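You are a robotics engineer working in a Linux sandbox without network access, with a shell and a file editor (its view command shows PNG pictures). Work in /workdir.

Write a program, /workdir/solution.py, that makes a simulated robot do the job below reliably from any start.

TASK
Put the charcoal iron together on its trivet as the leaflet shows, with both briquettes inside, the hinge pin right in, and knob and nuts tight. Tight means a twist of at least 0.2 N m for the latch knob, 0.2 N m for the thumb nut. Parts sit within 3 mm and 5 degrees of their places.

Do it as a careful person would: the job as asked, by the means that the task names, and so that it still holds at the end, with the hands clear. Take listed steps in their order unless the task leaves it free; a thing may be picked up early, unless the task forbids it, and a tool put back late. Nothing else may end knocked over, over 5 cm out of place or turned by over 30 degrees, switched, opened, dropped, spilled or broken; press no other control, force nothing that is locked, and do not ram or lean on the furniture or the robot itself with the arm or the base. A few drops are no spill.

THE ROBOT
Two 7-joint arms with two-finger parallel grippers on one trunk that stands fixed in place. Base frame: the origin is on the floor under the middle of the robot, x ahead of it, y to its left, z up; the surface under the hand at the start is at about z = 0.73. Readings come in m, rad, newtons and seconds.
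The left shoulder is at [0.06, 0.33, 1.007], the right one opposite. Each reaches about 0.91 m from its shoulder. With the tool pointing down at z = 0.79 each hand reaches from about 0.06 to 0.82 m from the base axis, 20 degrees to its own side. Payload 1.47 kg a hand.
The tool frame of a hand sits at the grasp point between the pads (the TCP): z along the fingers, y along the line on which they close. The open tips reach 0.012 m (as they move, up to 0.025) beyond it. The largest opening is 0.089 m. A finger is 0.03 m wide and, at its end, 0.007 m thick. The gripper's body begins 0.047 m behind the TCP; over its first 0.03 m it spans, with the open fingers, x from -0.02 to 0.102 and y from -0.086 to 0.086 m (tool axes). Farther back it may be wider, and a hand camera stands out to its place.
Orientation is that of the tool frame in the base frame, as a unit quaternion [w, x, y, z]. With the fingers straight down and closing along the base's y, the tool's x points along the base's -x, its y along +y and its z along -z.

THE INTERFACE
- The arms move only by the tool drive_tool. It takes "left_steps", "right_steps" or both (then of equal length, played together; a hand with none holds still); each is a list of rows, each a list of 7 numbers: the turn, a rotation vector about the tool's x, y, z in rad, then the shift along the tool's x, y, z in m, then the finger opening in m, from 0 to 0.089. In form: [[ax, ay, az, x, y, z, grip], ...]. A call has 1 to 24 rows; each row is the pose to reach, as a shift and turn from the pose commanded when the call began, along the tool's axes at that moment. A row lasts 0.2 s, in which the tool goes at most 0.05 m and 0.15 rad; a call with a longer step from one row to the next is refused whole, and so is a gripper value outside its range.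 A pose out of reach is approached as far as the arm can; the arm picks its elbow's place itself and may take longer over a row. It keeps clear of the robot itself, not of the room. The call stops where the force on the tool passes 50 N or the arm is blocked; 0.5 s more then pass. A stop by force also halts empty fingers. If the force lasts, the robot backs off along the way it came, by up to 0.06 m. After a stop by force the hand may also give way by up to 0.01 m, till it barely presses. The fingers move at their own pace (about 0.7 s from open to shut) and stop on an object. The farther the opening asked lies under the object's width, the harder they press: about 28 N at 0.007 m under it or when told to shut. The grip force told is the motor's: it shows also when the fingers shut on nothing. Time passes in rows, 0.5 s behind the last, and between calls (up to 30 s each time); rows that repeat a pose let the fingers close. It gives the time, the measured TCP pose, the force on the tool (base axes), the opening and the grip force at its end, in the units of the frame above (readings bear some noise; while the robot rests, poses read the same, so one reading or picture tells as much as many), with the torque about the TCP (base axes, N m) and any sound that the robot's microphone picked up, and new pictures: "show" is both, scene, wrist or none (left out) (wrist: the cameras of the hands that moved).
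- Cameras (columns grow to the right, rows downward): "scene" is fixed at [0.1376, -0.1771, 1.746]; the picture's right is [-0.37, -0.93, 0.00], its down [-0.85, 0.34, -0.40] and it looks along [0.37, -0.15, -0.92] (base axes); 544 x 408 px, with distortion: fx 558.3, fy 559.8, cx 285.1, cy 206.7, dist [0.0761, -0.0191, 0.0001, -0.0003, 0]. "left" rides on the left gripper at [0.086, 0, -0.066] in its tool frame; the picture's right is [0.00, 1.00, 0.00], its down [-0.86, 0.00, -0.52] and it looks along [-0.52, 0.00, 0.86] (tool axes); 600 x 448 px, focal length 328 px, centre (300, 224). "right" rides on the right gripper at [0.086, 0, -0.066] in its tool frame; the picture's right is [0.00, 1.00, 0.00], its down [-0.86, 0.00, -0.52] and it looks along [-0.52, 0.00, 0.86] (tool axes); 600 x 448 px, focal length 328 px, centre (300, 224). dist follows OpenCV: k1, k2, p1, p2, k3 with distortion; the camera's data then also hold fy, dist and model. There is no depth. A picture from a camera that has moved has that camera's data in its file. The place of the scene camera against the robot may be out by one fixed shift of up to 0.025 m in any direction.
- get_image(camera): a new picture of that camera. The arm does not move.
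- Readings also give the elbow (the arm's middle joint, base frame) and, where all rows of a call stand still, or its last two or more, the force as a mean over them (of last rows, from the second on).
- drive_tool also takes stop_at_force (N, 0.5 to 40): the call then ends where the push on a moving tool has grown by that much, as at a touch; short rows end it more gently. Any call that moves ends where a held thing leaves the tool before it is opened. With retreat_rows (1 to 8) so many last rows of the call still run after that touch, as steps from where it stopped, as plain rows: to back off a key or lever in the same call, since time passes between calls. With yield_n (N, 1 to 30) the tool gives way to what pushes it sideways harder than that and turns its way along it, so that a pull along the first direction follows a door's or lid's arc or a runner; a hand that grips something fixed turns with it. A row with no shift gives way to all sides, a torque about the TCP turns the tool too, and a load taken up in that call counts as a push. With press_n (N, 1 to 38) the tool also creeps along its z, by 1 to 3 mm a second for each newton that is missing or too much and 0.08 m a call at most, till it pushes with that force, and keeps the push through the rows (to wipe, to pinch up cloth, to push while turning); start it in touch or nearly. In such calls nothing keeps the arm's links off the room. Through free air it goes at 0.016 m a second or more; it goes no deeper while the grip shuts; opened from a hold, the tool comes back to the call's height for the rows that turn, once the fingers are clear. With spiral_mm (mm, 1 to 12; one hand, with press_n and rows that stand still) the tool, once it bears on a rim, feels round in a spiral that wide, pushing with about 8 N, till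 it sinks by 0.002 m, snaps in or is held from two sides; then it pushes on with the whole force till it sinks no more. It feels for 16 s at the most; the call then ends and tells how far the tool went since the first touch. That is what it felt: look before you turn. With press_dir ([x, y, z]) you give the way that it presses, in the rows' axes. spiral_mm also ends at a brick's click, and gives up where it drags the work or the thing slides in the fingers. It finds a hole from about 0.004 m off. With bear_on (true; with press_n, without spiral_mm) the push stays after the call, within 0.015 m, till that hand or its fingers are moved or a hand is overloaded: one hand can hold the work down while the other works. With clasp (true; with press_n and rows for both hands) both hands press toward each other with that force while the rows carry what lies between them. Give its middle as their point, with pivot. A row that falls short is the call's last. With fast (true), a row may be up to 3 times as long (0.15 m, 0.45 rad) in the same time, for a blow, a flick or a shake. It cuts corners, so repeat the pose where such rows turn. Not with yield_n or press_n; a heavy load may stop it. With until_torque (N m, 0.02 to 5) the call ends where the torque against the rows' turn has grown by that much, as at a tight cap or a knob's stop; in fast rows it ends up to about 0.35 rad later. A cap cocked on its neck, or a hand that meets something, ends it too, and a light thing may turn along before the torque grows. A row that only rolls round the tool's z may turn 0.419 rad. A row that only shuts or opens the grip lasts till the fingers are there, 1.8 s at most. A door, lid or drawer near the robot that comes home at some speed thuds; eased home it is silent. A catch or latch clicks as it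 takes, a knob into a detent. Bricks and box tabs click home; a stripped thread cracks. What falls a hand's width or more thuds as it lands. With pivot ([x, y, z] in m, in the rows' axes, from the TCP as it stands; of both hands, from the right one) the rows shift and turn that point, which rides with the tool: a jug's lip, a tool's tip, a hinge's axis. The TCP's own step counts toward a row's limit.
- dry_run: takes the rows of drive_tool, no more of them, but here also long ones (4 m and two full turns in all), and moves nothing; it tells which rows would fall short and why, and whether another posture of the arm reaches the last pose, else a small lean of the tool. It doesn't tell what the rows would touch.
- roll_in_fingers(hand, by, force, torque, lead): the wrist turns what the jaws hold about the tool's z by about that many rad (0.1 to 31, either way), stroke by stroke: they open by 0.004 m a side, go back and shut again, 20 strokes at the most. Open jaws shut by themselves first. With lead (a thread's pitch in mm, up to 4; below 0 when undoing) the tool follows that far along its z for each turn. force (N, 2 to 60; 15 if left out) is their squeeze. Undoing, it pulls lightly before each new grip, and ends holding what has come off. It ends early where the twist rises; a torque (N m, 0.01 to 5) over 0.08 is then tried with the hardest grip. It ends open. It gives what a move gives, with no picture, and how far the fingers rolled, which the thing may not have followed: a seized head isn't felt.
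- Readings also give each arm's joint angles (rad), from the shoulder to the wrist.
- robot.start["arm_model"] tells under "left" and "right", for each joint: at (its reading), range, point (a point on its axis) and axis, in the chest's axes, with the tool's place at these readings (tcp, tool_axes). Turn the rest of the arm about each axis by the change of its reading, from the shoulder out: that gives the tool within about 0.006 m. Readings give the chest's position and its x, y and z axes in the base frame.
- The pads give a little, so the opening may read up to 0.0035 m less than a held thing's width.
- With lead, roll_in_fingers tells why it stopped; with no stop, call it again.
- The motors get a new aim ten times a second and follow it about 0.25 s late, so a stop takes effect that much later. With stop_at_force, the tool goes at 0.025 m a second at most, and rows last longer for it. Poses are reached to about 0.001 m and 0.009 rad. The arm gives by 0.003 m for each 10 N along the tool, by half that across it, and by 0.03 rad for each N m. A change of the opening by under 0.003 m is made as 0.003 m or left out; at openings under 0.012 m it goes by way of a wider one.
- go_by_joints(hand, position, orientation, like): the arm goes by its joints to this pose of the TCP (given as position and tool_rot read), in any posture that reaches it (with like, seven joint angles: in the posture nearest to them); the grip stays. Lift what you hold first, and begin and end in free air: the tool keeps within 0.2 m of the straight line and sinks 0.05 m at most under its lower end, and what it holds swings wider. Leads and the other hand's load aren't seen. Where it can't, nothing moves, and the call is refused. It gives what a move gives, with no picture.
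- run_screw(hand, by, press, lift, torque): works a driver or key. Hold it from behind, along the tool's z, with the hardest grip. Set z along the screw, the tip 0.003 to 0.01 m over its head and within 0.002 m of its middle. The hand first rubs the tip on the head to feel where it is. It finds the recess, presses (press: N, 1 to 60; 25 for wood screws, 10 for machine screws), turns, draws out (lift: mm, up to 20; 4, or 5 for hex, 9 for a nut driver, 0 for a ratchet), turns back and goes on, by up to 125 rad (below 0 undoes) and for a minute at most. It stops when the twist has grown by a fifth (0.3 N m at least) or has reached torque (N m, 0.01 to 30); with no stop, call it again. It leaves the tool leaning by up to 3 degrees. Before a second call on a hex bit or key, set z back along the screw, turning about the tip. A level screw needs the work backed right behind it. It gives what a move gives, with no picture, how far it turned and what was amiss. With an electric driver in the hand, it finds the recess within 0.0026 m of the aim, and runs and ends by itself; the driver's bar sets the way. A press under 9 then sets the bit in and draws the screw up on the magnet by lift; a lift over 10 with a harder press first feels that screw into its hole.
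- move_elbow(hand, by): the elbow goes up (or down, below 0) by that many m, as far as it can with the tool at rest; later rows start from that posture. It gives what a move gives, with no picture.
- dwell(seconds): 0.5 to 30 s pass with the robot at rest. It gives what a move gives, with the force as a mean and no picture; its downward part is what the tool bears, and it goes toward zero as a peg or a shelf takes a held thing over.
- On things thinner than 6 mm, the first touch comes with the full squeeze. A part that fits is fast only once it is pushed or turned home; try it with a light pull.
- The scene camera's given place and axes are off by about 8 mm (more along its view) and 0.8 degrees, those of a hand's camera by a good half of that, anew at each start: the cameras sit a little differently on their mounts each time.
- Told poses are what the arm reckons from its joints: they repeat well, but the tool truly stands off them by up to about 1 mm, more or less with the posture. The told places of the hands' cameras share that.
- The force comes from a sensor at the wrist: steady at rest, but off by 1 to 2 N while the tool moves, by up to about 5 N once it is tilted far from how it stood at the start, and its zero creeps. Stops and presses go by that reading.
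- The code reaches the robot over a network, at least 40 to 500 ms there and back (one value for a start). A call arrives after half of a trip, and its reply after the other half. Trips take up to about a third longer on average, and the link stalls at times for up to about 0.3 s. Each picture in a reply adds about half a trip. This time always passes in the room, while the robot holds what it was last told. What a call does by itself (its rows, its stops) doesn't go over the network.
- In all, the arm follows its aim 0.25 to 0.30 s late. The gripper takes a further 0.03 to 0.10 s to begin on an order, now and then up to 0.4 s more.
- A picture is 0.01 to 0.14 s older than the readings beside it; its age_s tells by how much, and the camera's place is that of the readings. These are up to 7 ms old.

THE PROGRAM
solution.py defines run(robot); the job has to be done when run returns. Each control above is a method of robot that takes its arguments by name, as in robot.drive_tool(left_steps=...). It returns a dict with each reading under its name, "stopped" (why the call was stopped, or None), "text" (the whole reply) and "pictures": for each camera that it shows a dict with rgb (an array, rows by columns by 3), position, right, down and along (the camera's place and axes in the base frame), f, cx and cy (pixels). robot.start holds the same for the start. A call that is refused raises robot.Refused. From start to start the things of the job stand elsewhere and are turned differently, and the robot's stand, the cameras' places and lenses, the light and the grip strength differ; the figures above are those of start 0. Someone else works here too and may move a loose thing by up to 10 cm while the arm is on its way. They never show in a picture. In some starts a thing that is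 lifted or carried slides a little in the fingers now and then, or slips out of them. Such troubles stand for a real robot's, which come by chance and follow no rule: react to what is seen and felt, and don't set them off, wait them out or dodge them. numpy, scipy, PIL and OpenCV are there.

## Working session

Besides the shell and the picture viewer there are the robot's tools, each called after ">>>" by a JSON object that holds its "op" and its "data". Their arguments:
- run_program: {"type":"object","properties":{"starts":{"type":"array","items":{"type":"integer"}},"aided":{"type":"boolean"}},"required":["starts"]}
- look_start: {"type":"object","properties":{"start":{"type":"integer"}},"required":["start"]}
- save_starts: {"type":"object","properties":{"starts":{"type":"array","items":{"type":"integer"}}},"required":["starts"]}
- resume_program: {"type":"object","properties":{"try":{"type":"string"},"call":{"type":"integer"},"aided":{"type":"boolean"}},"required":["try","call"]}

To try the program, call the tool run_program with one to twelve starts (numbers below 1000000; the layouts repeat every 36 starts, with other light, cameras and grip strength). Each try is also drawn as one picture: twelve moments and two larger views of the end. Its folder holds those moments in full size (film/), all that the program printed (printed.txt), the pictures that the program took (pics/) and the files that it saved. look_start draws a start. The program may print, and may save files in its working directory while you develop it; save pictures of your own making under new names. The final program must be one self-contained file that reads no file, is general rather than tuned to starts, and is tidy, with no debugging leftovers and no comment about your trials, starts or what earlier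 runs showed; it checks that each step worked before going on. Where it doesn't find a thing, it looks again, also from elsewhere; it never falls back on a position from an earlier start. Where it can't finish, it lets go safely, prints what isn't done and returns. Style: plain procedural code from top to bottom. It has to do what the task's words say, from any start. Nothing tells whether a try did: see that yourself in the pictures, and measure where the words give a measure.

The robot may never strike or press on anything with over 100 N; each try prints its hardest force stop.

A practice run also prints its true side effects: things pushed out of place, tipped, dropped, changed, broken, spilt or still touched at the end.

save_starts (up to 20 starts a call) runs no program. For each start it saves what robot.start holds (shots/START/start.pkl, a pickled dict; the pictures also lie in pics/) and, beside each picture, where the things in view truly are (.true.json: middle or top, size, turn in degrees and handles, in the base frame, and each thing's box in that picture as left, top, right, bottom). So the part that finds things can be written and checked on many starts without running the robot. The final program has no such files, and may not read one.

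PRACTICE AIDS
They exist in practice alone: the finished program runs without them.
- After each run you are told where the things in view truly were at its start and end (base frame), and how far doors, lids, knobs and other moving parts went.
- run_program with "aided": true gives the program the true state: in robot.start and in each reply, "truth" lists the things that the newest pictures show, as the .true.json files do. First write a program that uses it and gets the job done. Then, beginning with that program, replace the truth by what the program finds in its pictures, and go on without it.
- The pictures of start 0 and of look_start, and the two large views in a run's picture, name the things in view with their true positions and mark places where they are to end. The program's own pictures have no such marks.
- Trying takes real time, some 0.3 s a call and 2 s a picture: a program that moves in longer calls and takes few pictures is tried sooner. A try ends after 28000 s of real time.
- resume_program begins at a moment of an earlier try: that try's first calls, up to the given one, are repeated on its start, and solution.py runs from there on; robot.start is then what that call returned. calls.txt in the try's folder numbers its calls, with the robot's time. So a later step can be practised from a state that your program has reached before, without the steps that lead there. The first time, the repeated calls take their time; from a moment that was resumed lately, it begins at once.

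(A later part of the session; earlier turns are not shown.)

```bash
cd /workdir && cat src/3_vision.py src/4_search.py src/5_motion.py
```

```text
# ------------------------------------------------------------------ fitting shapes to pictures

def view_of(picture, tool, width):
    """A picture with its edge strengths, in units of its grain."""
    rgb, lens = picture['rgb'], np.array([[picture['f'], 0, picture['cx'] - 0.5],
                                          [0, picture.get('fy', picture['f']), picture['cy'] - 0.5], [0, 0, 1]])
    if picture.get('dist') is not None:
        rgb = cv2.undistort(rgb, lens, np.array(picture['dist'], float))
    level = np.sqrt(rgb.astype(np.float32) + 10)
    channels = level @ np.float32([[0.33, 1.0, -0.5], [0.34, 0.0, 1.0], [0.33, -1.0, -0.5]])
    channels = np.dstack([cv2.GaussianBlur(channels[..., k], (0, 0), blur) for k, blur in enumerate((0.7, 1.1, 1.1))])
    across, down = (cv2.Scharr(channels, cv2.CV_32F, dx, 1 - dx) for dx in (1, 0))
    grain = np.maximum(np.median(np.hypot(across, down).reshape(-1, 3), axis=0), 0.6)
    grain = np.maximum(grain, 0.8 * grain[0])
    across, down = across / grain, down / grain
    tensor = np.dstack([(across ** 2).sum(axis=2), (across * down).sum(axis=2), (down ** 2).sum(axis=2)])
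    return dict(rgb=rgb, lens=lens, tensor=tensor, tool=tool, width=width, hand=hand_shape(width))


def pixels_of(view, points):
    """Where points in the camera's frame show."""
    scaled = points @ view['lens'].T
    return scaled[..., :2] / np.maximum(scaled[..., 2:], 1e-3)


def in_frame(view, pixels, border=4):
    return ((pixels > border) & (pixels < np.array(view['rgb'].shape[1::-1]) - border)).all(axis=-1)


def sighted(shape, view, pose):
    """The edge samples in sight of a shape posed in the camera's frame, with their pixels and normals."""
    found = visible_edges(shape, inverse(pose)[:3, 3])
    points = apply(pose, shape['points'][found])
    pixels = pixels_of(view, points)
    along = pixels_of(view, points + 0.1 * shape['tangents'][found] @ pose[:3, :3].T) - pixels
    keep = in_frame(view, pixels) & (points[:, 2] > 20) & (length(along) * points[:, 2] > 0.03 * view['lens'][0, 0])
    keep &= ~hidden(view['hand'], apply(STATE['mount'], points), STATE['mount'][:3, 3])
    for other, pose in view.get('blockers', ()):
        if other is not shape:
            relative = inverse(pose) @ view['tool'] @ STATE['mount']
            keep &= ~hidden(other, apply(relative, points), relative[:3, 3])
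    return found[keep], pixels[keep], unit(along[keep])[:, ::-1] * (1, -1)


def edge_profiles(view, pixels, normals, steps):
    """How much like an edge of the right direction the picture is, from 0 to 1, at steps along each normal."""
    spots = (pixels[:, None] + steps[:, None] * normals[:, None]).astype(np.float32)
    xx, xy, yy = cv2.remap(view['tensor'], spots, None, cv2.INTER_CUBIC).transpose(2, 0, 1)
    across = xx * normals[:, :1] ** 2 + 2 * xy * normals[:, :1] * normals[:, 1:] + yy * normals[:, 1:] ** 2
    strength = np.sqrt(np.maximum(across - 3 * (xx + yy - across), 0))
    return strength ** 2 / (strength ** 2 + 3 * strength + 6)


def align(pairs, placing, spread, sweeps=(1.0, 0.4), rounds=4):
    """Fit (shape, view) pairs to their pictures.

    placing(values) gives each pair's pose in its camera; spread is how far each value may be off.
    """
    spread, random = np.array(spread, float), np.random.default_rng(0)
    values = np.zeros(len(spread))
    for stage, sweep in enumerate((*sweeps, *[0] * rounds)):
        poses = placing(values * spread)
        nudged = [placing((values + 1e-3 * step) * spread) for step in np.eye(len(spread))]
        sights, slopes = [], []
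        for k, (shape, view) in enumerate(pairs):
            found, pixels, normals = sighted(shape, view, poses[k])
            sights.append((view, pixels, normals))
            slopes.append(np.stack([((pixels_of(view, apply(other[k], shape['points'][found])) - pixels) * normals).sum(axis=1)
                                    for other in nudged], axis=1) / 1e-3)
        slopes = np.vstack(slopes)
        if len(slopes) < 8:
            break
        wander = sweep * np.median(length(slopes))
        span = min(round(4 + 4 * wander), 60)
        steps = np.arange(-2 * span, 2 * span + 1) / 2
        profiles = np.vstack([edge_profiles(*sight, steps) for sight in sights if len(sight[1])]).astype(np.float32)
        if sweep:
            values = values + best_shift(profiles, slopes, values, sweep, wander, random)
            continue
        offsets, weights = nearest_edges(profiles, steps, 1.5 if stage == len(sweeps) else 1.0)
        change = np.zeros(len(spread))
        for _ in range(4):
            trust = weights / (1 + ((offsets - slopes @ change) / 0.6) ** 2) / (1 + len(slopes) / 200)
            change = np.linalg.solve(slopes.T * trust @ slopes + 0.1 * np.eye(len(spread)), slopes.T @ (trust * offsets) - 0.1 * values)
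        values = values + change
    return values * spread


def best_shift(profiles, slopes, values, sweep, wander, random):
    """The change of the values that lays the most samples on edges, by ever finer random search."""
    rows = random.permutation(len(slopes))[:300]
    profiles = profiles[rows] - 0.7 * cv2.blur(profiles[rows], (25, 1))
    best, middle = np.zeros((1, len(values))), profiles.shape[1] // 2
    for share in (1.0, 0.35, 0.12):
        smooth = cv2.GaussianBlur(profiles, (0, 0), max(0.5 * share * wander, 1.0), sigmaY=0.01)
        tries = np.vstack([best, best[random.integers(len(best), size=2500)] + share * sweep * random.normal(size=(2500, len(values)))])
        cells = np.clip(np.rint(2 * tries @ slopes[rows].T).astype(int) + middle, 0, 2 * middle)
        scores = smooth[np.arange(len(rows)), cells].mean(axis=1) - 0.002 * ((values + tries) ** 2).sum(axis=1)
        best = tries[np.argsort(-scores)[:25]]
    return best[0]


def nearest_edges(profiles, steps, tolerance):
    before, here, after = profiles[:, :-2], profiles[:, 1:-1], profiles[:, 2:]
    peaks = np.where((here >= before) & (here > after), here, 0)
    pick = np.arange(len(profiles)), (peaks * np.exp(-0.25 * (steps[1:-1] / tolerance) ** 2)).argmax(axis=1)
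    bend = np.minimum(before[pick] - 2 * here[pick] + after[pick], -1e-6)
    return steps[1:-1][pick[1]] + np.clip(0.25 * (before[pick] - after[pick]) / bend, -0.25, 0.25), peaks[pick]


def in_camera(view, pose):
    return inverse(view['tool'] @ STATE['mount']) @ pose


def fit(name, pose, views, spread, about=np.eye(4), **options):
    """Refine a part's pose in the room; spread is its doubt along and round the axes of the frame about."""
    pivot = moved(*middle_of(name, pose)) @ pose_of(turn=turn_of(about))
    cameras, rest = [in_camera(view, pivot) for view in views], inverse(pivot) @ pose
    values = align([(SHAPES[name], view) for view in views],
                   lambda values: cameras @ pose_of(values[:3], values[3:]) @ rest, spread, **options)
    return pivot @ pose_of(values[:3], values[3:]) @ rest


def support(name, pose, views):
    """How well the pictures bear out a part's edges, in their worse half plus in their worst direction."""
    total, count = np.zeros((2, len(SHAPES[name]['points'])))
    steps, worst = np.arange(-8, 9) / 2, 0.0
    for view in views:
        found, pixels, normals = sighted(SHAPES[name], view, in_camera(view, pose))
        if len(found):
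            offsets, weights = nearest_edges(edge_profiles(view, pixels, normals, steps), steps, 1.0)
            borne = weights * np.exp(-offsets ** 2)
            total[found] += borne
            count[found] += 1
            shares = np.linalg.solve(normals.T @ normals + 0.1 * np.eye(2), normals.T * borne @ normals)
            worst += len(found) * np.linalg.eigvals(shares).real.min()
    if count.sum() < 20:
        return 0.0
    borne = np.sort(np.repeat(total / np.maximum(count, 1), count.astype(int)))
    return borne[:len(borne) // 2].mean() + worst / count.sum()


def colour_suits(name, pose, views):
    """Whether brass parts look yellow against the table and the others don't, and cast ones look dark."""
    corners, seen = SHAPES[name]['corners'][0], []
    for view in views:
        points = apply(in_camera(view, pose), (corners + corners.mean(axis=0)) / 2)
        pixels = pixels_of(view, points)
        keep = in_frame(view, pixels) & ~hidden(view['hand'], apply(STATE['mount'], points), STATE['mount'][:3, 3])
        seen += [view['rgb'][row, column] for column, row in pixels[keep].astype(int)]
    if not seen:
        return False
    _, green, blue = np.log((np.array(seen) + 5.0) / (STATE['table colour'] + 5)).T
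    dark = name not in ('pillar', 'briquette') or np.median(green) < -0.2
    return dark and (np.median(green - blue) > 0.55) == (name in ('knob', 'pin'))


def calibrate_mount(views, things=(), sweeps=(1, 0.4, 0.15)):
    """Find where the camera truly sits on the hand, from the fingers at several openings and things seen from several sides."""
    fingers = [(dict(view, hand=hand_shape(view['width'], [LINK]), blockers=()), pose) for view in views for pose in finger_poses(view['width'])]
    pairs = [(SHAPES['finger'], view) for view, _ in fingers] + [(SHAPES[thing['name']], view) for thing in things for view in views]
    hands, first = inverse([view['tool'] for view in views]), STATE['mount']

    def placing(values):
        changes = [pose_of(six[:3], six[3:]) for six in values.reshape(-1, 6)]
        seen = [hands @ thing['pose'] @ change for thing, change in zip(things, changes[1:])]
        return inverse(first @ changes[0]) @ np.concatenate([[pose for _, pose in fingers], *seen])

    values = align(pairs, placing, [3, 3, 4, 0.3, 0.3, 0.3] + [2, 2, 2, 0.01, 0.01, 0.5] * len(things), sweeps, rounds=8)
    STATE['mount'] = first @ pose_of(values[:3], values[3:6])
    for thing, six in zip(things, values.reshape(-1, 6)[1:]):
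        thing['pose'] = thing['pose'] @ pose_of(six[:3], six[3:])


# ------------------------------------------------------------------ searching the table

def level_edges(view):
    """Each pixel's edge as if it lay level: its strength times its doubled direction in the room; and where the hand isn't."""
    xx, xy, yy = view['tensor'].transpose(2, 0, 1)
    major = (xx + yy + np.hypot(xx - yy, 2 * xy)) / 2
    strength = np.sqrt(np.maximum(major - 3 * (xx + yy - major), 0))
    angle = np.arctan2(2 * xy, xx - yy) / 2
    rows, columns = np.indices(angle.shape)
    lines = np.dstack([np.cos(angle), np.sin(angle), -columns * np.cos(angle) - rows * np.sin(angle)])
    normals = lines @ view['lens'] @ (view['tool'] @ STATE['mount'])[:2, :3].T
    doubled = 2 * np.arctan2(normals[..., 1], normals[..., 0])
    strength = strength ** 2 / (strength ** 2 + 3 * strength + 6)
    clear = np.ones(angle.shape, np.float32)
    for corners in view['hand']['corners']:
        pixels = pixels_of(view, apply(inverse(STATE['mount']), corners))
        cv2.fillConvexPoly(clear, cv2.convexHull(np.clip(pixels, -5000, 5000).astype(np.int32)), 0)
    clear = cv2.erode(clear, np.ones((9, 9), np.uint8))
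    return np.dstack([strength * np.cos(doubled) * clear, strength * np.sin(doubled) * clear, clear]).astype(np.float32)


def edge_volume(views, edges, low, high, cell):
    """A grid over the table whose levels hold the edges on which the views agree."""
    cameras = [view['lens'] @ inverse(view['tool'] @ STATE['mount'])[:3] for view in views]
    edges = [cv2.GaussianBlur(image, (0, 0), 0.5 * cell) for image in edges]
    return dict(cameras=cameras, edges=edges, low=np.array(low, float), cell=cell, levels={},
                size=tuple(int(n) for n in (np.array(high) - low) / cell))


def volume_level(volume, z):
    if z not in volume['levels']:
        plane = np.array([[volume['cell'], 0, volume['low'][0]], [0, volume['cell'], volume['low'][1]], [0, 0, z], [0, 0, 1]])
        total = sum(cv2.warpPerspective(edges, camera @ plane, volume['size'], flags=cv2.INTER_LINEAR | cv2.WARP_INVERSE_MAP)
                    for camera, edges in zip(volume['cameras'], volume['edges']))
        volume['levels'][z] = [np.pad(total[..., k] / (total[..., 2] + 0.5), 100) for k in (0, 1)]
    return volume['levels'][z]


def template_of(shape, pose):
    """The nearly level edges that show from above, with their doubled directions, weighted by how often they show."""
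    weights = np.zeros(len(shape['points']))
    for eye in apply(inverse(pose) @ moved(*pose[:3, 3]), np.vstack([ring(130, 300, 6), [0, 0, 300]])):
        weights[visible_edges(shape, eye)] += 1
    tangents = shape['tangents'] @ pose[:3, :3].T
    keep = np.random.default_rng(0).permutation(np.flatnonzero((weights > 1) & (abs(tangents[:, 2]) < 0.75)))[:110]
    return apply(pose, shape['points'][keep]), 2 * heading(tangents[keep].T) + 180, weights[keep] / weights[keep].sum()


def likely_poses(volume, name, rests, count, taken):
    """The poses outside the taken outlines where the volume looks most like the part; a rest is a pose and the turns to try."""
    width, height = volume['size']
    best, which, tried = np.zeros((height, width), np.float32), np.zeros((height, width), int), []
    for rest, turns in rests:
        points, doubled, weights = template_of(SHAPES[name], rest)
        for turn in turns:
            score = np.zeros_like(best)
            cells = np.rint(apply(turned(z=turn), points)[:, :2] / volume['cell']).astype(int) + 100
            for (i, j), z, angle, weight in zip(cells, 4 * np.rint(points[:, 2] / 4), np.radians(doubled + 2 * turn), weights):
                for part, share in zip(volume_level(volume, z), (np.cos(angle), np.sin(angle))):
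                    cv2.scaleAdd(part[j:j + height, i:i + width], weight * share, score, score)
            which[score > best] = len(tried)
            best = np.maximum(best, score)
            tried.append(turned(z=turn) @ rest)
    for spots in taken:
        cv2.fillConvexPoly(best, cv2.convexHull(np.int32((spots - volume['low']) / volume['cell'])), 0)
    found = []
    for _ in range(count):
        j, i = np.unravel_index(best.argmax(), best.shape)
        found.append(moved(*(volume['low'] + volume['cell'] * np.array([i, j]))) @ tried[which[j, i]])
        cv2.circle(best, (int(i), int(j)), int(12 / volume['cell']), 0, -1)
    return found


# ------------------------------------------------------------------ moving the arm

UPPER_ARM, FOREARM, WRIST, WRIST_OFFSET = 297.6, 351.2, (0, 0, -247), 76.0
LEAST_REACH, MOST_REACH = 160.0, 645.0


class Setback(Exception):
    """A step went wrong in a way that a fresh try may mend."""


class Impasse(Exception):
    """A step went wrong for good."""


def call(name, **arguments):
    try:
        STATE['reply'] = getattr(STATE['robot'], name)(**arguments)
    except STATE['robot'].Refused as refusal:
        raise Setback(str(refusal))
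    return STATE['reply']


def tool_pose(hand='right'):
    w, x, y, z = STATE['reply'][hand + '_tool_rot']
    return pose_of(1000 * np.array(STATE['reply'][hand + '_position']), Rotation.from_quat([x, y, z, w]).as_rotvec(degrees=True))


def force():
    return np.array(STATE['reply']['right_contact_force'], float)


def twist():
    return STATE['reply']['right_ft_torque'][2]


def opening():
    return 1000 * STATE['reply']['right_grip_width']


def pointing_down(position, yaw, lean=0.0):
    """A tool pose with the camera on the side opposite to yaw; lean swings the fingers toward yaw."""
    return moved(*position) @ turned(z=yaw) @ turned(y=180 - lean)


def yaw_of(tool):
    return heading(tool[:3, 1]) - 90


def between(start, goal, share):
    pose = pose_of(turn=share * turn_of(goal @ inverse(start))) @ start
    pose[:3, 3] = start[:3, 3] + share * (goal[:3, 3] - start[:3, 3])
    return pose


def row_of(change, width):
    return [float(value) for value in (*np.radians(turn_of(change)), *change[:3, 3] / 1000, np.clip(width, 0, 89) / 1000)]


def track(aim, anchored):
    """Keep the estimate of the commanded pose, from which all rows count, in step with the readings."""
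    error = inverse(aim) @ tool_pose()
    astray = length(error[:3, 3]) > 1.5 or length(turn_of(error)) > 0.9
    STATE['aim'] = between(aim, tool_pose(), 1.0 if STATE['reply']['stopped'] else 0.0 if anchored else 1.0 if astray else 0.25)


def drive(poses, widths=None, anchored=False, **options):
    """Go through the poses, one row each; tells whether a stop that was asked for ended the move.

    anchored says that the fingers hold something fixed, which draws the tool off its commanded pose.
    """
    rows = list(zip(poses, widths or [STATE['width']] * len(poses)))
    for first in range(0, len(rows), 20):
        part = rows[first:first + 20]
        reply = call('drive_tool', right_steps=[row_of(inverse(STATE['aim']) @ pose, width) for pose, width in part], **options)
        STATE['width'] = part[-1][1]
        track(part[-1][0], anchored)
        if STATE['held'] and opening() < 0.5 * GRIPS[STATE['held']['name']]['width']:
            STATE['held'].update(lost=True, pose=tool_pose() @ STATE['hold'])
            STATE['held'] = None
            raise Setback('it slipped out of the fingers')
        if reply['stopped']:
            if 'stop_at_force' in options or 'until_torque' in options:
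                return True
            raise Setback(reply['stopped'])
    return False


def line(start, goal, step):
    count = int(max(length(goal[:3, 3] - start[:3, 3]) / step, length(turn_of(goal @ inverse(start))) / 8.2)) + 1
    return [between(start, goal, k / count) for k in range(1, count + 1)]


def move(goal, step=30.0, rest=1, **options):
    return drive(line(STATE['aim'], goal, step) + [goal] * rest, **options)


def shift(by, **options):
    return move(moved(*by) @ STATE['aim'], **options)


def feel(goal, limit, step=5.0):
    """Go toward the pose till something pushes back twice at one spot; returns how far short of it the tool is."""
    short = np.inf
    while move(goal, step=step, stop_at_force=limit):
        before, short = short, length(goal[:3, 3] - tool_pose()[:3, 3])
        if before - short < 0.8:
            return short
    return 0.0


def set_grip(width):
    drive([STATE['aim']] * 3, [width] * 3)
    return opening()


def rolls(pose, angle, step=21.0):
    count = int(np.ceil(abs(angle) / step))
    return [pose @ turned(z=angle * k / count) for k in range(1, count + 1)]


def reach_of(tool):
    """The way from the shoulder to the arm's last bend, which lies behind the hand and off its axis."""
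    toward = unit(apply(inverse(tool), STATE['shoulder']) * (1, 1, 0))
    return apply(tool, WRIST + WRIST_OFFSET * toward) - STATE['shoulder']


def wrist_roll(tool):
    """Degrees by which the last joint stands off the middle of its range."""
    return wrap(yaw_of(tool) - heading(apply(tool, WRIST) - STATE['shoulder']) - 180)


def take_view():
    """A picture of the hand camera with the arm at rest."""
    drive([STATE['aim']], show='wrist')
    view = view_of(STATE['reply']['pictures']['right'], tool_pose(), opening())
    view['blockers'] = [(SHAPES[STATE['held']['name']], tool_pose() @ STATE['hold'])] if STATE['held'] else []
    return view


def begin(robot):
    shoulder = 1000 * (np.array(robot.start['chest position']) + robot.start['arm_model']['right']['point'][0])
    STATE.update(robot=robot, reply=robot.start, shoulder=shoulder, mount=GIVEN_MOUNT, width=89.0, held=None, things=[],
                 table=730.0, side=-600.0, area=None, clarity=0.8)
    STATE['aim'] = tool_pose()
```

```bash
cd /workdir && cat src/6_finding.py src/7_paths.py
```

```text
# ------------------------------------------------------------------ finding the parts

# For each kind: how many there are, the turn after which it looks the same, and the tilts in which it may also lie.
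PROPPED = [(x, y, 0) for x in (-24, -12, 0, 12, 24) for y in (-18, -9, 0, 9, 18) if 0 < abs(x) / 12 + abs(y) / 9 < 3]
ON_ITS_SIDE = (0, 90, 0)
KINDS = {
    'body': (1, 360, []),
    'board': (1, 360, []),
    'lid': (1, 360, PROPPED + [(side * tilt, 0, 0) for tilt in (45, 100, 116) for side in (1, -1)]),
    'grate': (1, 360, PROPPED + [(side * tilt, 0, 0) for tilt in (45, 120, 136) for side in (1, -1)] + [(0, 150, 0), (0, -150, 0)]),
    'handle': (1, 180, [(0, 9, 0), (0, 20, 0), (20, 0, 0), (90, 0, 0)]),
    'briquette': (2, 60, [(0, 20, 0), (0, 70, 0), ON_ITS_SIDE]),
    'pillar': (2, 1, [(0, 72, 0), ON_ITS_SIDE]),
    'knob': (1, 60, [(0, 25, 0), (0, 62, 0), ON_ITS_SIDE, (0, 118, 0)]),
    'pin': (1, 360, [(0, -14, 0), (0, 14, 0)]),
    'nut': (2, 1, [(0, 25, 0), (0, 50, 0), ON_ITS_SIDE, (0, 155, 0), (0, 180, 0)]),
}
PERCHES = {'body': (12, 69), 'grate': (11,), 'lid': (LID_TOP,), 'handle': (26,)}
WORKSPACE = (180, -760), (880, 200)
TRIVET_TOP, BOARD_TOP, FOUND = 17.0, 8.0, 0.43


def thing_named(name):
    return next(thing for thing in STATE['things'] if thing['name'] == name)


def radius_of(name):
    return length(SHAPES[name]['points'] - middle_of(name, np.eye(4))).max()


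def floors_for(name):
    return [STATE['table'] + rise for rise in ([TRIVET_TOP] if name == 'body' else [0] if radius_of(name) > 75 else [0, BOARD_TOP])]


def resting(name, tilt, floor):
    """The pose of a part that lies so tilted on a floor, with its middle over the origin."""
    points = apply(turned(*tilt), SHAPES[name]['points'])
    return moved(*-points.mean(axis=0)[:2], floor - min(points[:, 2].min(), 0)) @ turned(*tilt)


def shows(view, name, pose):
    return in_frame(view, pixels_of(view, middle_of(name, in_camera(view, pose))), -30)


def refined(name, pose, views, doubt=1.5):
    """Fit a part freely and as standing level on a floor; the level fit holds unless the free one is clearly better."""
    views = [view for view in views if shows(view, name, pose)]
    if not views:
        return pose, 0.0
    sway = min(120 / radius_of(name), 6) if tilt_of(pose) < 1 else 5
    pose = fit(name, pose, views, (doubt, doubt, 2, sway, sway, 1.5 * doubt + sway))
    score = support(name, pose, views)
    middle = middle_of(name, pose)
    level = min((moved(*middle[:2]) @ turned(z=heading(pose[:3, 0])) @ resting(name, (0, 0, 0), floor) for floor in floors_for(name)),
                key=lambda level: abs(middle_of(name, level)[2] - middle[2]))
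    if tilt_of(pose) < min(360 / radius_of(name), 18) and abs(middle_of(name, level)[2] - middle[2]) < 4:
        level = fit(name, level, views, (0.7, 0.7, 0.2, 0.01, 0.01, 0.5 * sway), sweeps=(0.7,))
        if support(name, level, views) > 0.85 * score:
            pose = level
    if KINDS[name][1] == 1 and 10 < tilt_of(pose) < 170:
        pose = pose @ turned(z=heading(-pose[2, :2]))
    sunken = name != 'body' and apply(pose, SHAPES[name]['points'])[:, 2].min() < STATE['table'] - 3
    return pose, score * (0.5 if sunken or not colour_suits(name, pose, views) else 1.0)


def candidates(name, views, volumes, tilt, floors, taken=()):
    count, period, _ = KINDS[name]
    volume = volumes[int(radius_of(name) > 50)]
    step = np.degrees(2 * volume['cell'] / radius_of(name))
    rests = [(resting(name, tilt, floor), np.arange(0, 360 if tilt[1] % 180 or tilt[0] else period, step)) for floor in floors]
    fits = [refined(name, pose, views) for pose in likely_poses(volume, name, rests, count + (2 if any(tilt) else 4), taken)]
    return [dict(name=name, pose=pose, score=score) for pose, score in fits]


def points_of(thing):
    return apply(thing['pose'], SHAPES[thing['name']]['points'])


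def overlap(one, other):
    """Whether much of one thing would lie inside the other."""
    points = apply(inverse(other['pose']), points_of(one))
    return (distance_to(SHAPES[other['name']], (2 * points + points.mean(axis=0)) / 3) < 0).mean() > 0.2


def known():
    return [thing for thing in STATE['things'] if not thing.get('lost') and thing is not STATE['held']]


def lacking(name):
    return KINDS[name][0] - sum(thing['name'] == name and not thing.get('lost') for thing in STATE['things'])


def block_views(views):
    """Let the large things hide from the views what lies behind them."""
    large = [(SHAPES[thing['name']], thing['pose']) for thing in known() if thing['name'] in ('body', 'lid')]
    return [dict(view, blockers=view['blockers'] + large) for view in views]


def adopt(found, least):
    """Add the best of the things found to those known, as far as they are lacking and there is room for them."""
    for thing in sorted(found, key=lambda thing: -thing['score']):
        if lacking(thing['name']) and thing['score'] > least * STATE['clarity'] and not any(overlap(thing, other) for other in known()):
            lost = [other for other in STATE['things'] if other.get('lost') and other['name'] == thing['name']]
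            if lost:
                lost[0].update(thing, lost=False)
            else:
                STATE['things'].append(thing)


def find_lacking(views, volumes, names, any_way, floors=None):
    """Search for the lacking things of these kinds, standing upright or lying in any way, on the table or on other floors."""
    taken = [] if floors else [points_of(thing)[:, :2] for thing in known() if thing['name'] not in ('board', 'trivet')]
    found = [thing for name in names if lacking(name) for tilt in [(0, 0, 0)] + KINDS[name][2] * any_way
             for thing in candidates(name, block_views(views), volumes, tilt, floors or floors_for(name), taken)]
    adopt(found, FOUND if any_way else FOUND + 0.15)


def find_anywhere(views):
    """Check the loose parts against the views, then search the table and the tops of things for those that are lacking."""
    for thing in known():
        showing = [view for view in views if shows(view, thing['name'], thing['pose'])]
        if thing['name'] in GRIPS and not thing.get('placed') and len(showing) > 2:
            pose, score = refined(thing['name'], thing['pose'], block_views(showing))
            thing.update(dict(lost=True) if score < 0.55 * thing['score'] else dict(pose=pose))
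    find_lacking(views, volumes_for(views, *WORKSPACE), GRIPS, True)
    for thing in known():
        if thing['name'] in PERCHES and any(map(lacking, GRIPS)):
            spots = points_of(thing)[:, :2]
            floors = [thing['pose'][2, 3] + rise for rise in PERCHES[thing['name']]]
            find_lacking(views, volumes_for(views, spots.min(axis=0) - 50, spots.max(axis=0) + 50), GRIPS, True, floors)


def volumes_for(views, low, high):
    edges = [level_edges(view) for view in views]
    return [edge_volume(views, edges, low, high, cell) for cell in (1.5, 3.0)]


def table_side(volume, beyond):
    """The y of the table's right edge: the first long line along x past the things on it."""
    lines = -volume_level(volume, STATE['table'])[0][100:-100, 100:-100].mean(axis=1)
    ys = volume['low'][1] + volume['cell'] * np.arange(len(lines))
    peaks = (lines > np.roll(lines, 1)) & (lines >= np.roll(lines, -1)) & (lines > 0.6 * lines[ys < beyond].max()) & (ys < beyond)
    return ys[peaks].max()


def find_body(views):
    STATE['table colour'] = np.median(np.vstack([view['rgb'][:280:4, ::4].reshape(-1, 3) for view in views]), axis=0)
    floors = STATE['table'] + TRIVET_TOP + np.arange(-16, 17, 8)
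    adopt(candidates('body', views, volumes_for(views, *WORKSPACE), (0, 0, 0), floors), FOUND)


def take_stock(views):
    """Learn the table and what lies on it round the iron's body."""
    body = thing_named('body')
    STATE.update(table=body['pose'][2, 3] - TRIVET_TOP, clarity=min(body['score'], 1.0))
    STATE['things'].append(dict(name='trivet', pose=body['pose']))
    volumes = volumes_for(views, *WORKSPACE)
    for names, any_way in ((list(KINDS)[:5], False), (GRIPS, False), (GRIPS, True)):
        find_lacking(views, volumes, names, any_way)
    STATE['area'] = cv2.convexHull(np.float32(np.vstack([points_of(thing) for thing in known()])[:, :2]))
    STATE['side'] = table_side(volumes[0], min(points_of(thing)[:, 1].mean() for thing in known()) - 8)


# ------------------------------------------------------------------ getting about

OVERHANG, WRIST_ROOM, ELBOW_ROOM, MAP_CELL = 7.0, 66.0, 155.0, 5


@functools.cache
def hand_hull(shut, wide):
    """The room that the hand takes while its fingers close from one opening to another."""
    tip, inner, outer = finger_reach(shut), shut / 2, wide / 2
    links = [block((-19, 19), (inner, outer + out), [tip - back]) for back, out in ((85, 42), (58, 34), (32, 16))]
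    knuckle = [block((-7, 7), (inner, y), [z]) for y, z in ((50, -95), (51 + 0.45 * wide, -35 - 0.25 * wide), (outer + 26, tip - 50))]
    finger = [block((-16, 16), (inner, outer + 7), (tip - 37, tip)), block((-8, 8), (inner, outer + 14), (tip - 45, tip - 10)),
              np.vstack(links), np.vstack(knuckle)]
    stalk = np.vstack([block((25, 50), (-9, 9), [-150]), block((74, 98), (-9, 9), [-76])])
    return shape_of([apply(turned(z=side), piece) for side in (0, 180) for piece in finger]
                    + [block((-20, 20), (-55, 55), (-77, -47)), block((-38, 38), (-55, 55), (-150, -77)),
                       lathe([(48, -290), (48, -150)], 8), block((72, 109), (-13, 13), (-92, -50)), stalk], 7)


def wall_gap(tool, hull):
    """How far the hand and the forearm keep from the wall that stands beside the table."""
    return min(apply(tool, hull['points'])[:, 1].min() + OVERHANG, apply(tool, WRIST)[1] - WRIST_ROOM) - STATE['side']


def elbow_gap(tool):
    """How far the elbow keeps from the wall when it stands in the plane of the shoulder and the tool's axis."""
    reach = reach_of(tool)
    along = np.clip((UPPER_ARM ** 2 - FOREARM ** 2 + reach @ reach) / (2 * length(reach)), -UPPER_ARM, UPPER_ARM)
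    lift = np.cross(unit(reach), np.cross(unit(reach), tool[:3, 2]))
    elbow = STATE['shoulder'] + along * unit(reach) + np.sqrt(UPPER_ARM ** 2 - along ** 2) * unit(lift)
    return elbow[1] - ELBOW_ROOM - STATE['side'] if lift[2] > 0.25 else -np.inf


def crowding(pose, shape, ignored=()):
    """A cost for how near a shape comes to the things known; endless where it would touch one."""
    gaps = []
    for thing in known():
        if all(thing is not other for other in ignored) and length(middle_of(thing['name'], thing['pose']) - pose[:3, 3]) < 330:
            other, relative = SHAPES[thing['name']], inverse(thing['pose']) @ pose
            gaps += [distance_to(other, apply(relative, shape['points'])).min(),
                     distance_to(shape, apply(inverse(relative), other['points'])).min()]
    return np.inf if min(gaps, default=1) < 1 else (np.maximum(7 - np.array(gaps), 0) ** 2).sum() / 20


def strain(tool, hull):
    """A cost for an awkward tool pose, endless where it can't be taken; the camera should stay over ground that is known."""
    reach, roll, tilt, elbow = length(reach_of(tool)), abs(wrist_roll(tool)), 180 - tilt_of(tool), elbow_gap(tool)
    if not LEAST_REACH < reach < MOST_REACH or roll > 158 or tilt > 63 or elbow < 0:
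        return np.inf
    if wall_gap(tool, hull) < 0 or apply(tool, hull['points'])[:, 2].min() < STATE['table'] + 1:
        return np.inf
    astray = -cv2.pointPolygonTest(STATE['area'], tuple(apply(tool, (102, 0, -66))[:2]), True)
    nearly = np.maximum([(reach - MOST_REACH + 21) / 8, (LEAST_REACH + 40 - reach) / 20, (40 - elbow) / 20, 0.015 * astray], 0)
    return nearly.sum() + (roll / 130) ** 4 + 0.02 * tilt


def cheapest(options, further):
    """Of (cost, option) pairs, the option that is cheapest once its further cost is added; None if none will do."""
    least, best = np.inf, None
    for cost, option in sorted(options, key=lambda pair: pair[0]):
        if cost >= least:
            break
        cost += further(option)
        if cost < least:
            least, best = cost, option
    return best


def within_bounds(tool, margin=0.0):
    """The pose, shifted as far as the arm's reach and the wall demand."""
    inward = unit((STATE['shoulder'] - tool[:3, 3]) * (1, 1, 0))
    for _ in range(200):
        reach = length(reach_of(tool))
        if LEAST_REACH <= reach <= MOST_REACH:
            break
        tool = moved(*inward * np.sign(reach - LEAST_REACH)) @ tool
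    return moved(y=max(margin - wall_gap(tool, hand_hull(0, round(max(opening(), STATE['width'])))), 0)) @ tool


def ground():
    """A map of the height to keep: clear of the things known, and higher where the table hasn't been searched."""
    def paint(points, height):
        cv2.fillConvexPoly(heights, cv2.convexHull(np.int32((points[:, :2] - low) / MAP_CELL)), float(height))

    def disc(radius):
        return cv2.getStructuringElement(cv2.MORPH_ELLIPSE, (2 * radius // MAP_CELL + 1,) * 2)

    low, high = np.array(WORKSPACE)
    heights = np.full((high - low)[::-1] // MAP_CELL, STATE['table'] + 85, np.float32)
    if STATE['area'] is not None:
        paint(STATE['area'][:, 0], STATE['table'] + 15)
        heights = cv2.erode(heights, disc(65))
    pieces = [apply(thing['pose'], corners) for thing in STATE['things'] if thing is not STATE['held'] for corners in SHAPES[thing['name']]['corners']]
    for corners in sorted(pieces, key=lambda corners: corners[:, 2].max()):
        paint(corners, max(corners[:, 2].max(), STATE['table'] + 15))
    return cv2.dilate(heights, disc(25)) + 15


def least_height(tool, heights):
    """The lowest z at which the hand and what it holds pass over the map."""
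    points = hand_hull(0, round(max(opening(), STATE['width'])))['points']
    if STATE['held']:
        points = np.vstack([points, apply(STATE['hold'], SHAPES[STATE['held']['name']]['points'])])
    points = apply(tool, points)
    columns, rows = np.clip((points[:, :2] - WORKSPACE[0]) // MAP_CELL, 0, np.array(heights.shape[::-1]) - 1).astype(int).T
    return tool[2, 3] + (heights[rows, columns] - points[:, 2]).max()


def aloft(tool):
    return moved(z=max(least_height(tool, ground()) - tool[2, 3], 0)) @ tool


def sweep(start, goal):
    """Poses on a straight line along which the wrist rolls the way that its range allows."""
    swing = wrap(heading(apply(goal, WRIST) - STATE['shoulder']) - heading(apply(start, WRIST) - STATE['shoulder']))
    swing += wrist_roll(goal) - wrist_roll(start)
    unswung = moved(*goal[:3, 3]) @ turned(z=-swing) @ pose_of(turn=turn_of(goal))
    angle = abs(swing) + length(turn_of(unswung @ inverse(start)))
    shares = np.linspace(0, 1, int(max(length(goal[:3, 3] - start[:3, 3]) / 22, angle / 8)) + 2)
    poses = [between(start, unswung, share) for share in shares]
    for share, pose in zip(shares, poses):
        pose[:3, :3] = turned(z=swing * share)[:3, :3] @ pose[:3, :3]
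    return [within_bounds(pose, 6) for pose in poses]


def elbow_swing():
    """How far the elbow stands out to the right of the upright plane through shoulder and wrist."""
    outward = unit(np.cross(apply(tool_pose(), WRIST) - STATE['shoulder'], UP))
    return (1000 * np.array(STATE['reply']['right_elbow']) - STATE['shoulder']) @ outward


def mind_elbow():
    """Lift the elbow if it has swung out near the wall; returns how many rows it is safe to go."""
    def room():
        return 1000 * STATE['reply']['right_elbow'][1] - STATE['side'] - ELBOW_ROOM

    if elbow_swing() > (40 if room() < 40 else 100):
        call('move_elbow', hand='right', by=0.2)
        track(STATE['aim'], False)
    return int(np.clip(room() / 16, 2, 20))


def travel(goal, width=None):
    """Go to the pose by a way that rises over what stands between and comes down only past it.

    The fingers take the new opening once they have risen.
    """
    before, STATE['width'] = STATE['width'], width or STATE['width']
    poses, heights = sweep(STATE['aim'], goal), ground()
    least = [least_height(pose, heights) for pose in poses]
    zs = [max(pose[2, 3], *least[max(k - 1, 0):k + 2]) for k, pose in enumerate(poses)]
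    way = [moved(z=min(max(zs[:k + 1]), max(zs[k:])) - pose[2, 3]) @ pose for k, pose in enumerate(poses)] + poses[-1:]
    rows = [(pose, before) for pose in line(STATE['aim'], way[0], 30)]
    rows += [(within_bounds(pose, 6), STATE['width']) for start, end in zip(way, way[1:]) for pose in line(start, end, 30)]
    while rows:
        count = mind_elbow()
        part, rows = [(pose, rows[0][1]) for pose in line(STATE['aim'], rows[0][0], 45)] + rows[1:count], rows[count:]
        drive(*zip(*part))


def park_left_arm():
    change = inverse(tool_pose('left')) @ moved(350, 350, 1100) @ pose_of(turn=turn_of(tool_pose('left')))
    call('drive_tool', left_steps=[row_of(between(np.eye(4), change, k / 16), 89) for k in range(1, 17)])


def scan(xs, ys):
    """Pictures from over a grid of places, at changing finger openings; straight down where that doesn't fold the arm."""
    views = []
    for row, y in enumerate(ys):
        for x in xs[::(-1) ** row]:
            travel(pointing_down((x, y, STATE['table'] + 240), 180, -min((x - 300) / 4, 31)), (89, 60, 30)[len(views) % 3])
            views.append(take_view())
    return views


def survey():
    """Calibrate the camera and find the iron's body and the parts round it."""
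    park_left_arm()
    views = scan((360, 460, 600), (-460, -290, -120, 50))
    calibrate_mount(views)
    find_body(views)
    if lacking('body'):
        views += scan((390, 530), (-30, -200, -380))
        find_body(views)
    if lacking('body'):
        raise Setback("the iron's body isn't to be seen")
    near = []
    for yaw in (270, 180, 90):
        travel(pointing_down(apply(thing_named('body')['pose'], (88, 0, 183)), yaw), 40)
        near.append(take_view())
    calibrate_mount(views + near, known(), sweeps=())
    take_stock(views)
    if any(map(lacking, GRIPS)):
        search()


def search():
    """Look for the lacking parts round where they were last, then over the whole table from two other grids."""
    x, y, _ = middle_of('body', thing_named('body')['pose'])
    grids = [(x + np.array([-120, -10, 110]) + dx, y + np.array([-220, -70, 80, 230]) + dy) for dx, dy in ((0, 0), (-45, 70))]
    for thing in [thing for thing in STATE['things'] if thing.get('lost')][:1]:
        grids.insert(0, (thing['pose'][0, 3] + np.array([-100, 10]), thing['pose'][1, 3] + np.array([-80, 0, 80])))
    views = []
    for xs, ys in grids:
        views = views[-6:] + scan(fitted_into(xs, 350, x + 130), fitted_into(ys, STATE['side'] + 110, y + 300))
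        find_anywhere(views)
        if not any(map(lacking, GRIPS)):
            return


def fitted_into(values, low, high):
    return np.linspace(min(max(values[0], low), high - 80), max(min(values[-1], high), low + 80), len(values))


def loose(name):
    return [thing for thing in known() if thing['name'] == name and not thing.get('placed')]
```

```bash
cd /workdir && cat src/8_grips.py
```

```text
# ------------------------------------------------------------------ taking parts up and setting them down

# at: the spot between the pads; flank: another one, for a part that has fallen over; depths: how far the tips may go past it;
# wide: the opening on the way to it; turns and leans: of the tool against the part, with which it can go straight into its place;
# spare: turns that only do for setting it down; rolls: sideways tilts that the closing pads undo; skews: those that stay;
# sway: the tilt from which it rights itself when let go; weight: in N, where that matters.
GRIPS = {
    'grate': dict(at=(-6.6, 0, 36), flank=(-6.6, 33, 8), depths=(10, 8, 6, 3), width=5, wide=24,
                  turns=(0, 180), leans=(-26, 10), rolls=(7, 14), weight=4),
    'briquette': dict(at=(0, 0, 28), depths=(7, 5, 3), width=34, wide=50,
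                      turns=range(30, 360, 60), leans=(-5, 5), spare=range(0, 360, 60), sway=14),
    'lid': dict(at=(75.9, 0, 21), flank=(75.9, 33, 5), depths=(7, 5, 3), width=11, wide=30,
                turns=(0, 180), leans=(-17, 9), rolls=(6, 12), weight=8),
    'pin': dict(at=(-21, 0, 0), depths=(5.5, 3.5, 1.5), width=17, wide=34,
                turns=(180,), leans=(-5, 5), spare=(0,), rolls=(15,), sway=7),
    'knob': dict(at=(0, 0, 10), depths=(7, 5, 3), width=24, wide=40,
                 turns=range(30, 360, 60), leans=(-3.5, 3.5), spare=range(0, 360, 60), sway=14),
    'pillar': dict(at=(0, 0, 46), depths=(10, 8, 6, 3), width=17, wide=34, turns=range(0, 360, 15), leans=(-26, 26)),
    'handle': dict(at=(0, 0, 13), flank=(0, 0, 13), depths=(6, 4, 2, 0.5, -1.5), width=28, wide=36,
                   turns=(0, 180), leans=(-17, 17), rolls=(9,), skews=(17, 24, 29)),
    'nut': dict(at=(0, 0, 9), depths=(6, 4, 2), width=26, wide=40, turns=range(0, 360, 15), leans=(-3.5, 3.5), sway=14),
}
LEANS = [0] + [side * lean for lean in (8, 16, 25, 35, 45, 60, 75, 90, 125, 135, 145) for side in (-1, 1)]


def ready_to_place(name, hold):
    """Whether a part that lies so in the fingers can go into its place without a new grip."""
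    grip = GRIPS[name]
    lean = -np.degrees(np.arctan2(hold[0, 2], -hold[2, 2]))
    square = any(abs(wrap(yaw_of(inverse(hold)) - turn)) < 8 for turn in grip['turns'])
    return square and grip['leans'][0] <= lean <= grip['leans'][1] and abs(hold[1, 2]) < 0.1 and abs(apply(hold, grip['at'])[0]) < 4.5


def landing(name, hold):
    """How a part that is so held can be left on the table, upright or else on its side.

    Returns a cost, the pose in which to let it go and the pose in which it will come to rest.
    """
    grip, options, closing = GRIPS[name], [(np.inf, None, None)], hold[1, :3]
    if abs(closing[2]) > 0.8:
        tilts, most_drop = [(0 * closing, np.array([off, 0, 0])) for off in (-44, -37, -30, 30, 37, 44)], 9
    else:
        sides, sway = (0, 90, -90) if ON_ITS_SIDE in KINDS[name][2] else (0,), grip.get('sway', 0)
        tilts, most_drop = [(side * closing, off * closing) for side in sides for off in range(-sway, sway + 1, 7)], 4
    for side, off in tilts:
        pose = resting(name, side + off, STATE['table'])
        tool = pose @ inverse(hold)
        drop = max(STATE['table'] + 2 - apply(tool, hand_hull(grip['width'], grip['wide'])['points'])[:, 2].min(), 0)
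        if tilt_of(tool) > 118 and drop < most_drop:
            foot = min(apply(pose, SHAPES[name]['points']), key=lambda point: point[2])
            middle = middle_of(name, moved(*foot) @ turned(*-off) @ moved(*-foot) @ pose)
            cost = length(side) / 9 + 0.1 * length(off) + 0.5 * drop + 0.02 * (180 - tilt_of(tool))
            options.append((cost, moved(z=drop) @ pose, moved(*middle[:2]) @ resting(name, side, STATE['table'])))
    return min(options, key=lambda option: option[0])


def spun_like(name, pose, model):
    """Of the poses in which the part looks the same, the one nearest to the model pose."""
    period = KINDS[name][1]
    return pose @ turned(z=period * round(heading((inverse(pose) @ model)[:3, 0]) / period))


def grip_options(thing, tried):
    """The grips that point more down than sideways and lead somewhere, as (cost, (tool pose, hold))."""
    name, grip, options = thing['name'], GRIPS[thing['name']], []
    flips = [np.eye(4)] + [moved(z=2 * middle_of(name, np.eye(4))[2]) @ turned(x=180)] * (name in ('pillar', 'briquette', 'handle'))
    rolls = [(0, 0)] + [(side * roll, 0) for roll in grip.get('rolls', ()) for side in (1, -1)]
    rolls += [(0, side * skew) for skew in grip.get('skews', ()) for side in (1, -1)]
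    offsets = [(0.4 * (grip['depths'][0] - depth) + 0.1 * abs(aside), aside, moved(aside, 0, depth - finger_reach(grip['width'])))
               for depth in grip['depths'] for aside in (0, -6, 6, -11, 11)]
    sites = [moved(*grip['at'])] + [moved(*np.multiply(grip['flank'], (1, side, 1))) @ turned(x=-90 * side) for side in (1, -1) if 'flank' in grip]
    for site, lean, turn, (roll, skew) in itertools.product(sites, LEANS, (*grip['turns'], *grip.get('spare', ())), rolls):
        held = site @ pointing_down((0, 0, 0), turn, lean) @ turned(x=skew)
        for frame in [thing['pose'] @ flip @ held @ turned(x=roll) for flip in flips]:
            if frame[2, 2] < -0.45:
                ready, detour = ready_to_place(name, inverse(held)), 5 + landing(name, inverse(held @ moved(z=-finger_reach(0))))[0]
                failures = sum(length(turn_of(frame @ inverse(other))) < 25 for other in tried)
                options += [(cost + 0.06 * abs(lean) + 0.2 * abs(roll + skew) + 4 * failures + (0 if ready and not aside else detour),
                             (frame @ offset, inverse(held @ offset))) for cost, aside, offset in offsets]
    return options


def plan_grip(thing, tried):
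    """The best grip: the tool's pose in the part's frame, and the part's pose in the tool's once it is held."""
    name = thing['name']
    hull = hand_hull(GRIPS[name]['width'], GRIPS[name]['wide'])

    def further(option):
        tool, hold = option
        cost = (strain(tool, hull) + strain(tool @ moved(z=-90), hull)) / 2
        for back in (0, 40, 90):
            cost += crowding(tool @ moved(z=-back), hull, [thing]) if cost < np.inf else 0
        return cost if cost == np.inf or ready_to_place(name, hold) or landing(name, hold)[1] is not None else np.inf

    best = cheapest(grip_options(thing, tried), further)
    if best is None:
        raise Setback('there is no way to grip it')
    return inverse(thing['pose']) @ best[0], best[1]


def sight(thing, views):
    """Fit a loose part afresh; it counts as lost if the newest picture doesn't show it there."""
    name, views = thing['name'], block_views(views)
    pose, _ = refined(name, thing['pose'], views, 2.5)
    if support(name, pose, views[-1:]) < 0.3 * thing['score'] or not colour_suits(name, pose, views[-1:]):
        thing.update(lost=True, tried=[])
        raise Setback("it isn't where it was")
    thing['pose'] = spun_like(name, pose, thing['pose'])


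def pick_up(thing):
    grip, tried, views = GRIPS[thing['name']], thing.get('tried', []), []
    for _ in range(3):
        in_part, hold = plan_grip(thing, tried)
        planned = thing['pose'] @ in_part
        thing['tried'] = tried + [planned]
        lookouts = [aloft(planned @ moved(y=side * np.sign(planned[1, 1] + 1e-6), z=-115)) for side in (50, -50)]
        travel(min(lookouts, key=lambda pose: round(strain(pose, hand_hull(0, grip['wide'])) / 2, 0)), grip['wide'])
        views.append(take_view())
        sight(thing, views)
        travel(thing['pose'] @ in_part @ moved(z=-90))
        views.append(take_view())
        sight(thing, views)
        change = inverse(planned) @ thing['pose'] @ in_part
        if length(change[:3, 3]) < 4 and length(turn_of(change)) < 5:
            break
    short = feel(within_bounds(thing['pose'] @ in_part @ moved(z=-40)), 4)
    if not short:
        views.append(take_view())
        sight(thing, views)
        move(within_bounds(thing['pose'] @ in_part @ moved(z=-32)))
        short = feel(thing['pose'] @ in_part, 3, 3)
    if short > 3:
        back_off(45)
        raise Setback('the hand met something')
    if 0.35 < abs(hold[1, 2]) < 0.6:
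        feel(STATE['aim'] @ moved(z=3), 2, 0.6)
    elif short:
        back_off(1)
    error = (inverse(tool_pose()) @ thing['pose'] @ in_part)[:3, 3]
    if not -4 < set_grip(0) - grip['width'] < 6.5:
        let_go(grip['wide'], 45)
        raise Setback("the fingers didn't close on it")
    hold = moved(error[0], 0, error[2]) @ hold
    STATE.update(held=thing, hold=hold, gripped=hold)
    thing['tried'] = []
    if feel(within_bounds(moved(z=20) @ STATE['aim']), 6 + grip.get('weight', 0)):
        let_go(grip['wide'], 45)
        raise Setback("it doesn't lift")


def back_off(distance):
    move(within_bounds(STATE['aim'] @ moved(z=-distance)), step=15)


def let_go(width, distance):
    if STATE['held']:
        STATE['held']['pose'] = tool_pose() @ STATE['hold']
    STATE['held'] = None
    set_grip(width)
    back_off(distance)


def measure_hold(views):
    """See how the held part lies in the fingers, and return by how much that has changed.

    The part is taken to have slid only if the pictures clearly say so.
    """
    name, views = STATE['held']['name'], [dict(view, tool=np.eye(4), blockers=()) for view in views]
    firm = fit(name, STATE['gripped'], views, (0.6, 0.15, 0.15, 0.05, 0.25, 0.15))
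    slid = max((fit(name, STATE['hold'], views, (2 * k, 0.2, 2 * k, 0.1, 4 * k, 0.3)) for k in (1, 2.5)),
               key=lambda hold: support(name, hold, views))
    if support(name, slid, views) > 1.12 * support(name, firm, views) + 0.03:
        STATE['gripped'] = firm = slid
    change, STATE['hold'] = apply(firm, SHAPES[name]['points']) - apply(STATE['hold'], SHAPES[name]['points']), firm
    return length(change).max()


def set_down():
    """Leave the held part on a free spot of the table, upright if it can be."""
    part, name = STATE['held'], STATE['held']['name']
    hull, area = hand_hull(GRIPS[name]['width'], GRIPS[name]['wide']), STATE['area'][:, 0]
    others, options = np.vstack([points_of(thing)[:, :2] for thing in known()]), []
    _, release, rest = landing(name, STATE['hold'])
    if release is None:
        raise Setback("it can't be set down")
    for x, y in itertools.product(*(np.arange(low, high, 25) for low, high in zip(area.min(axis=0), area.max(axis=0)))):
        room = length(others - (x, y)).min() - radius_of(name) * (0.6 if name in ('lid', 'grate') else 1)
        inside, spot = cv2.pointPolygonTest(STATE['area'], (x, y), True), [(x, y, STATE['table'] + 4)]
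        if room > 12 and inside > 10 and all(distance_to(SHAPES[thing['name']], apply(inverse(thing['pose']), spot)) > 0 for thing in known()):
            cost = 0.05 * max(60 - room, 0) + 0.05 * max(50 - inside, 0) + 0.002 * length(STATE['aim'][:2, 3] - (x, y))
            cost += 0.02 * max(abs(length(STATE['shoulder'][:2] - (x, y)) - 470) - 110, 0)
            options += [(cost, moved(x, y) @ turned(z=turn)) for turn in range(0, 360, 30)]

    def further(place):
        tool = place @ release @ inverse(STATE['hold'])
        righting = pointing_down(middle_of(name, place @ rest) + 10 * UP, heading((place @ rest)[:3, 2]), -45) @ moved(z=-22)
        regrip = righting if tilt_of(rest) > 45 else tool
        cost = (strain(tool, hull) + strain(regrip, hull) + strain(regrip @ moved(z=-90), hull)) / 3 + max(50 - wall_gap(tool, hull), 0) / 10
        for pose in (tool, tool @ moved(z=-45), moved(z=40) @ tool, regrip):
            cost += crowding(pose, hull) if cost < np.inf else 0
        return cost + crowding(place @ release, SHAPES[name]) if cost < np.inf else cost

    place = cheapest(options, further)
    if place is None:
        raise Setback('there is no room to set it down')
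    tool = place @ release @ inverse(STATE['hold'])
    travel(moved(z=12) @ tool)
    feel(moved(z=-6) @ tool, 2, 1)
    shift(0.5 * UP)
    let_go(GRIPS[name]['wide'], 45)
    part['pose'] = place @ rest


def fetch(name):
    """Get a part of this kind into the fingers, lying so that it can go into its place."""
    for _ in range(5):
        if not STATE['held']:
            if lacking(name):
                search()
            if not loose(name):
                raise Setback("it isn't to be seen")
            pick_up(min(loose(name), key=lambda thing: len(thing.get('tried', ()))))
        measure_hold([take_view()])
        if ready_to_place(name, STATE['hold']):
            return
        set_down()
    raise Setback("it won't lie straight in the fingers")
```

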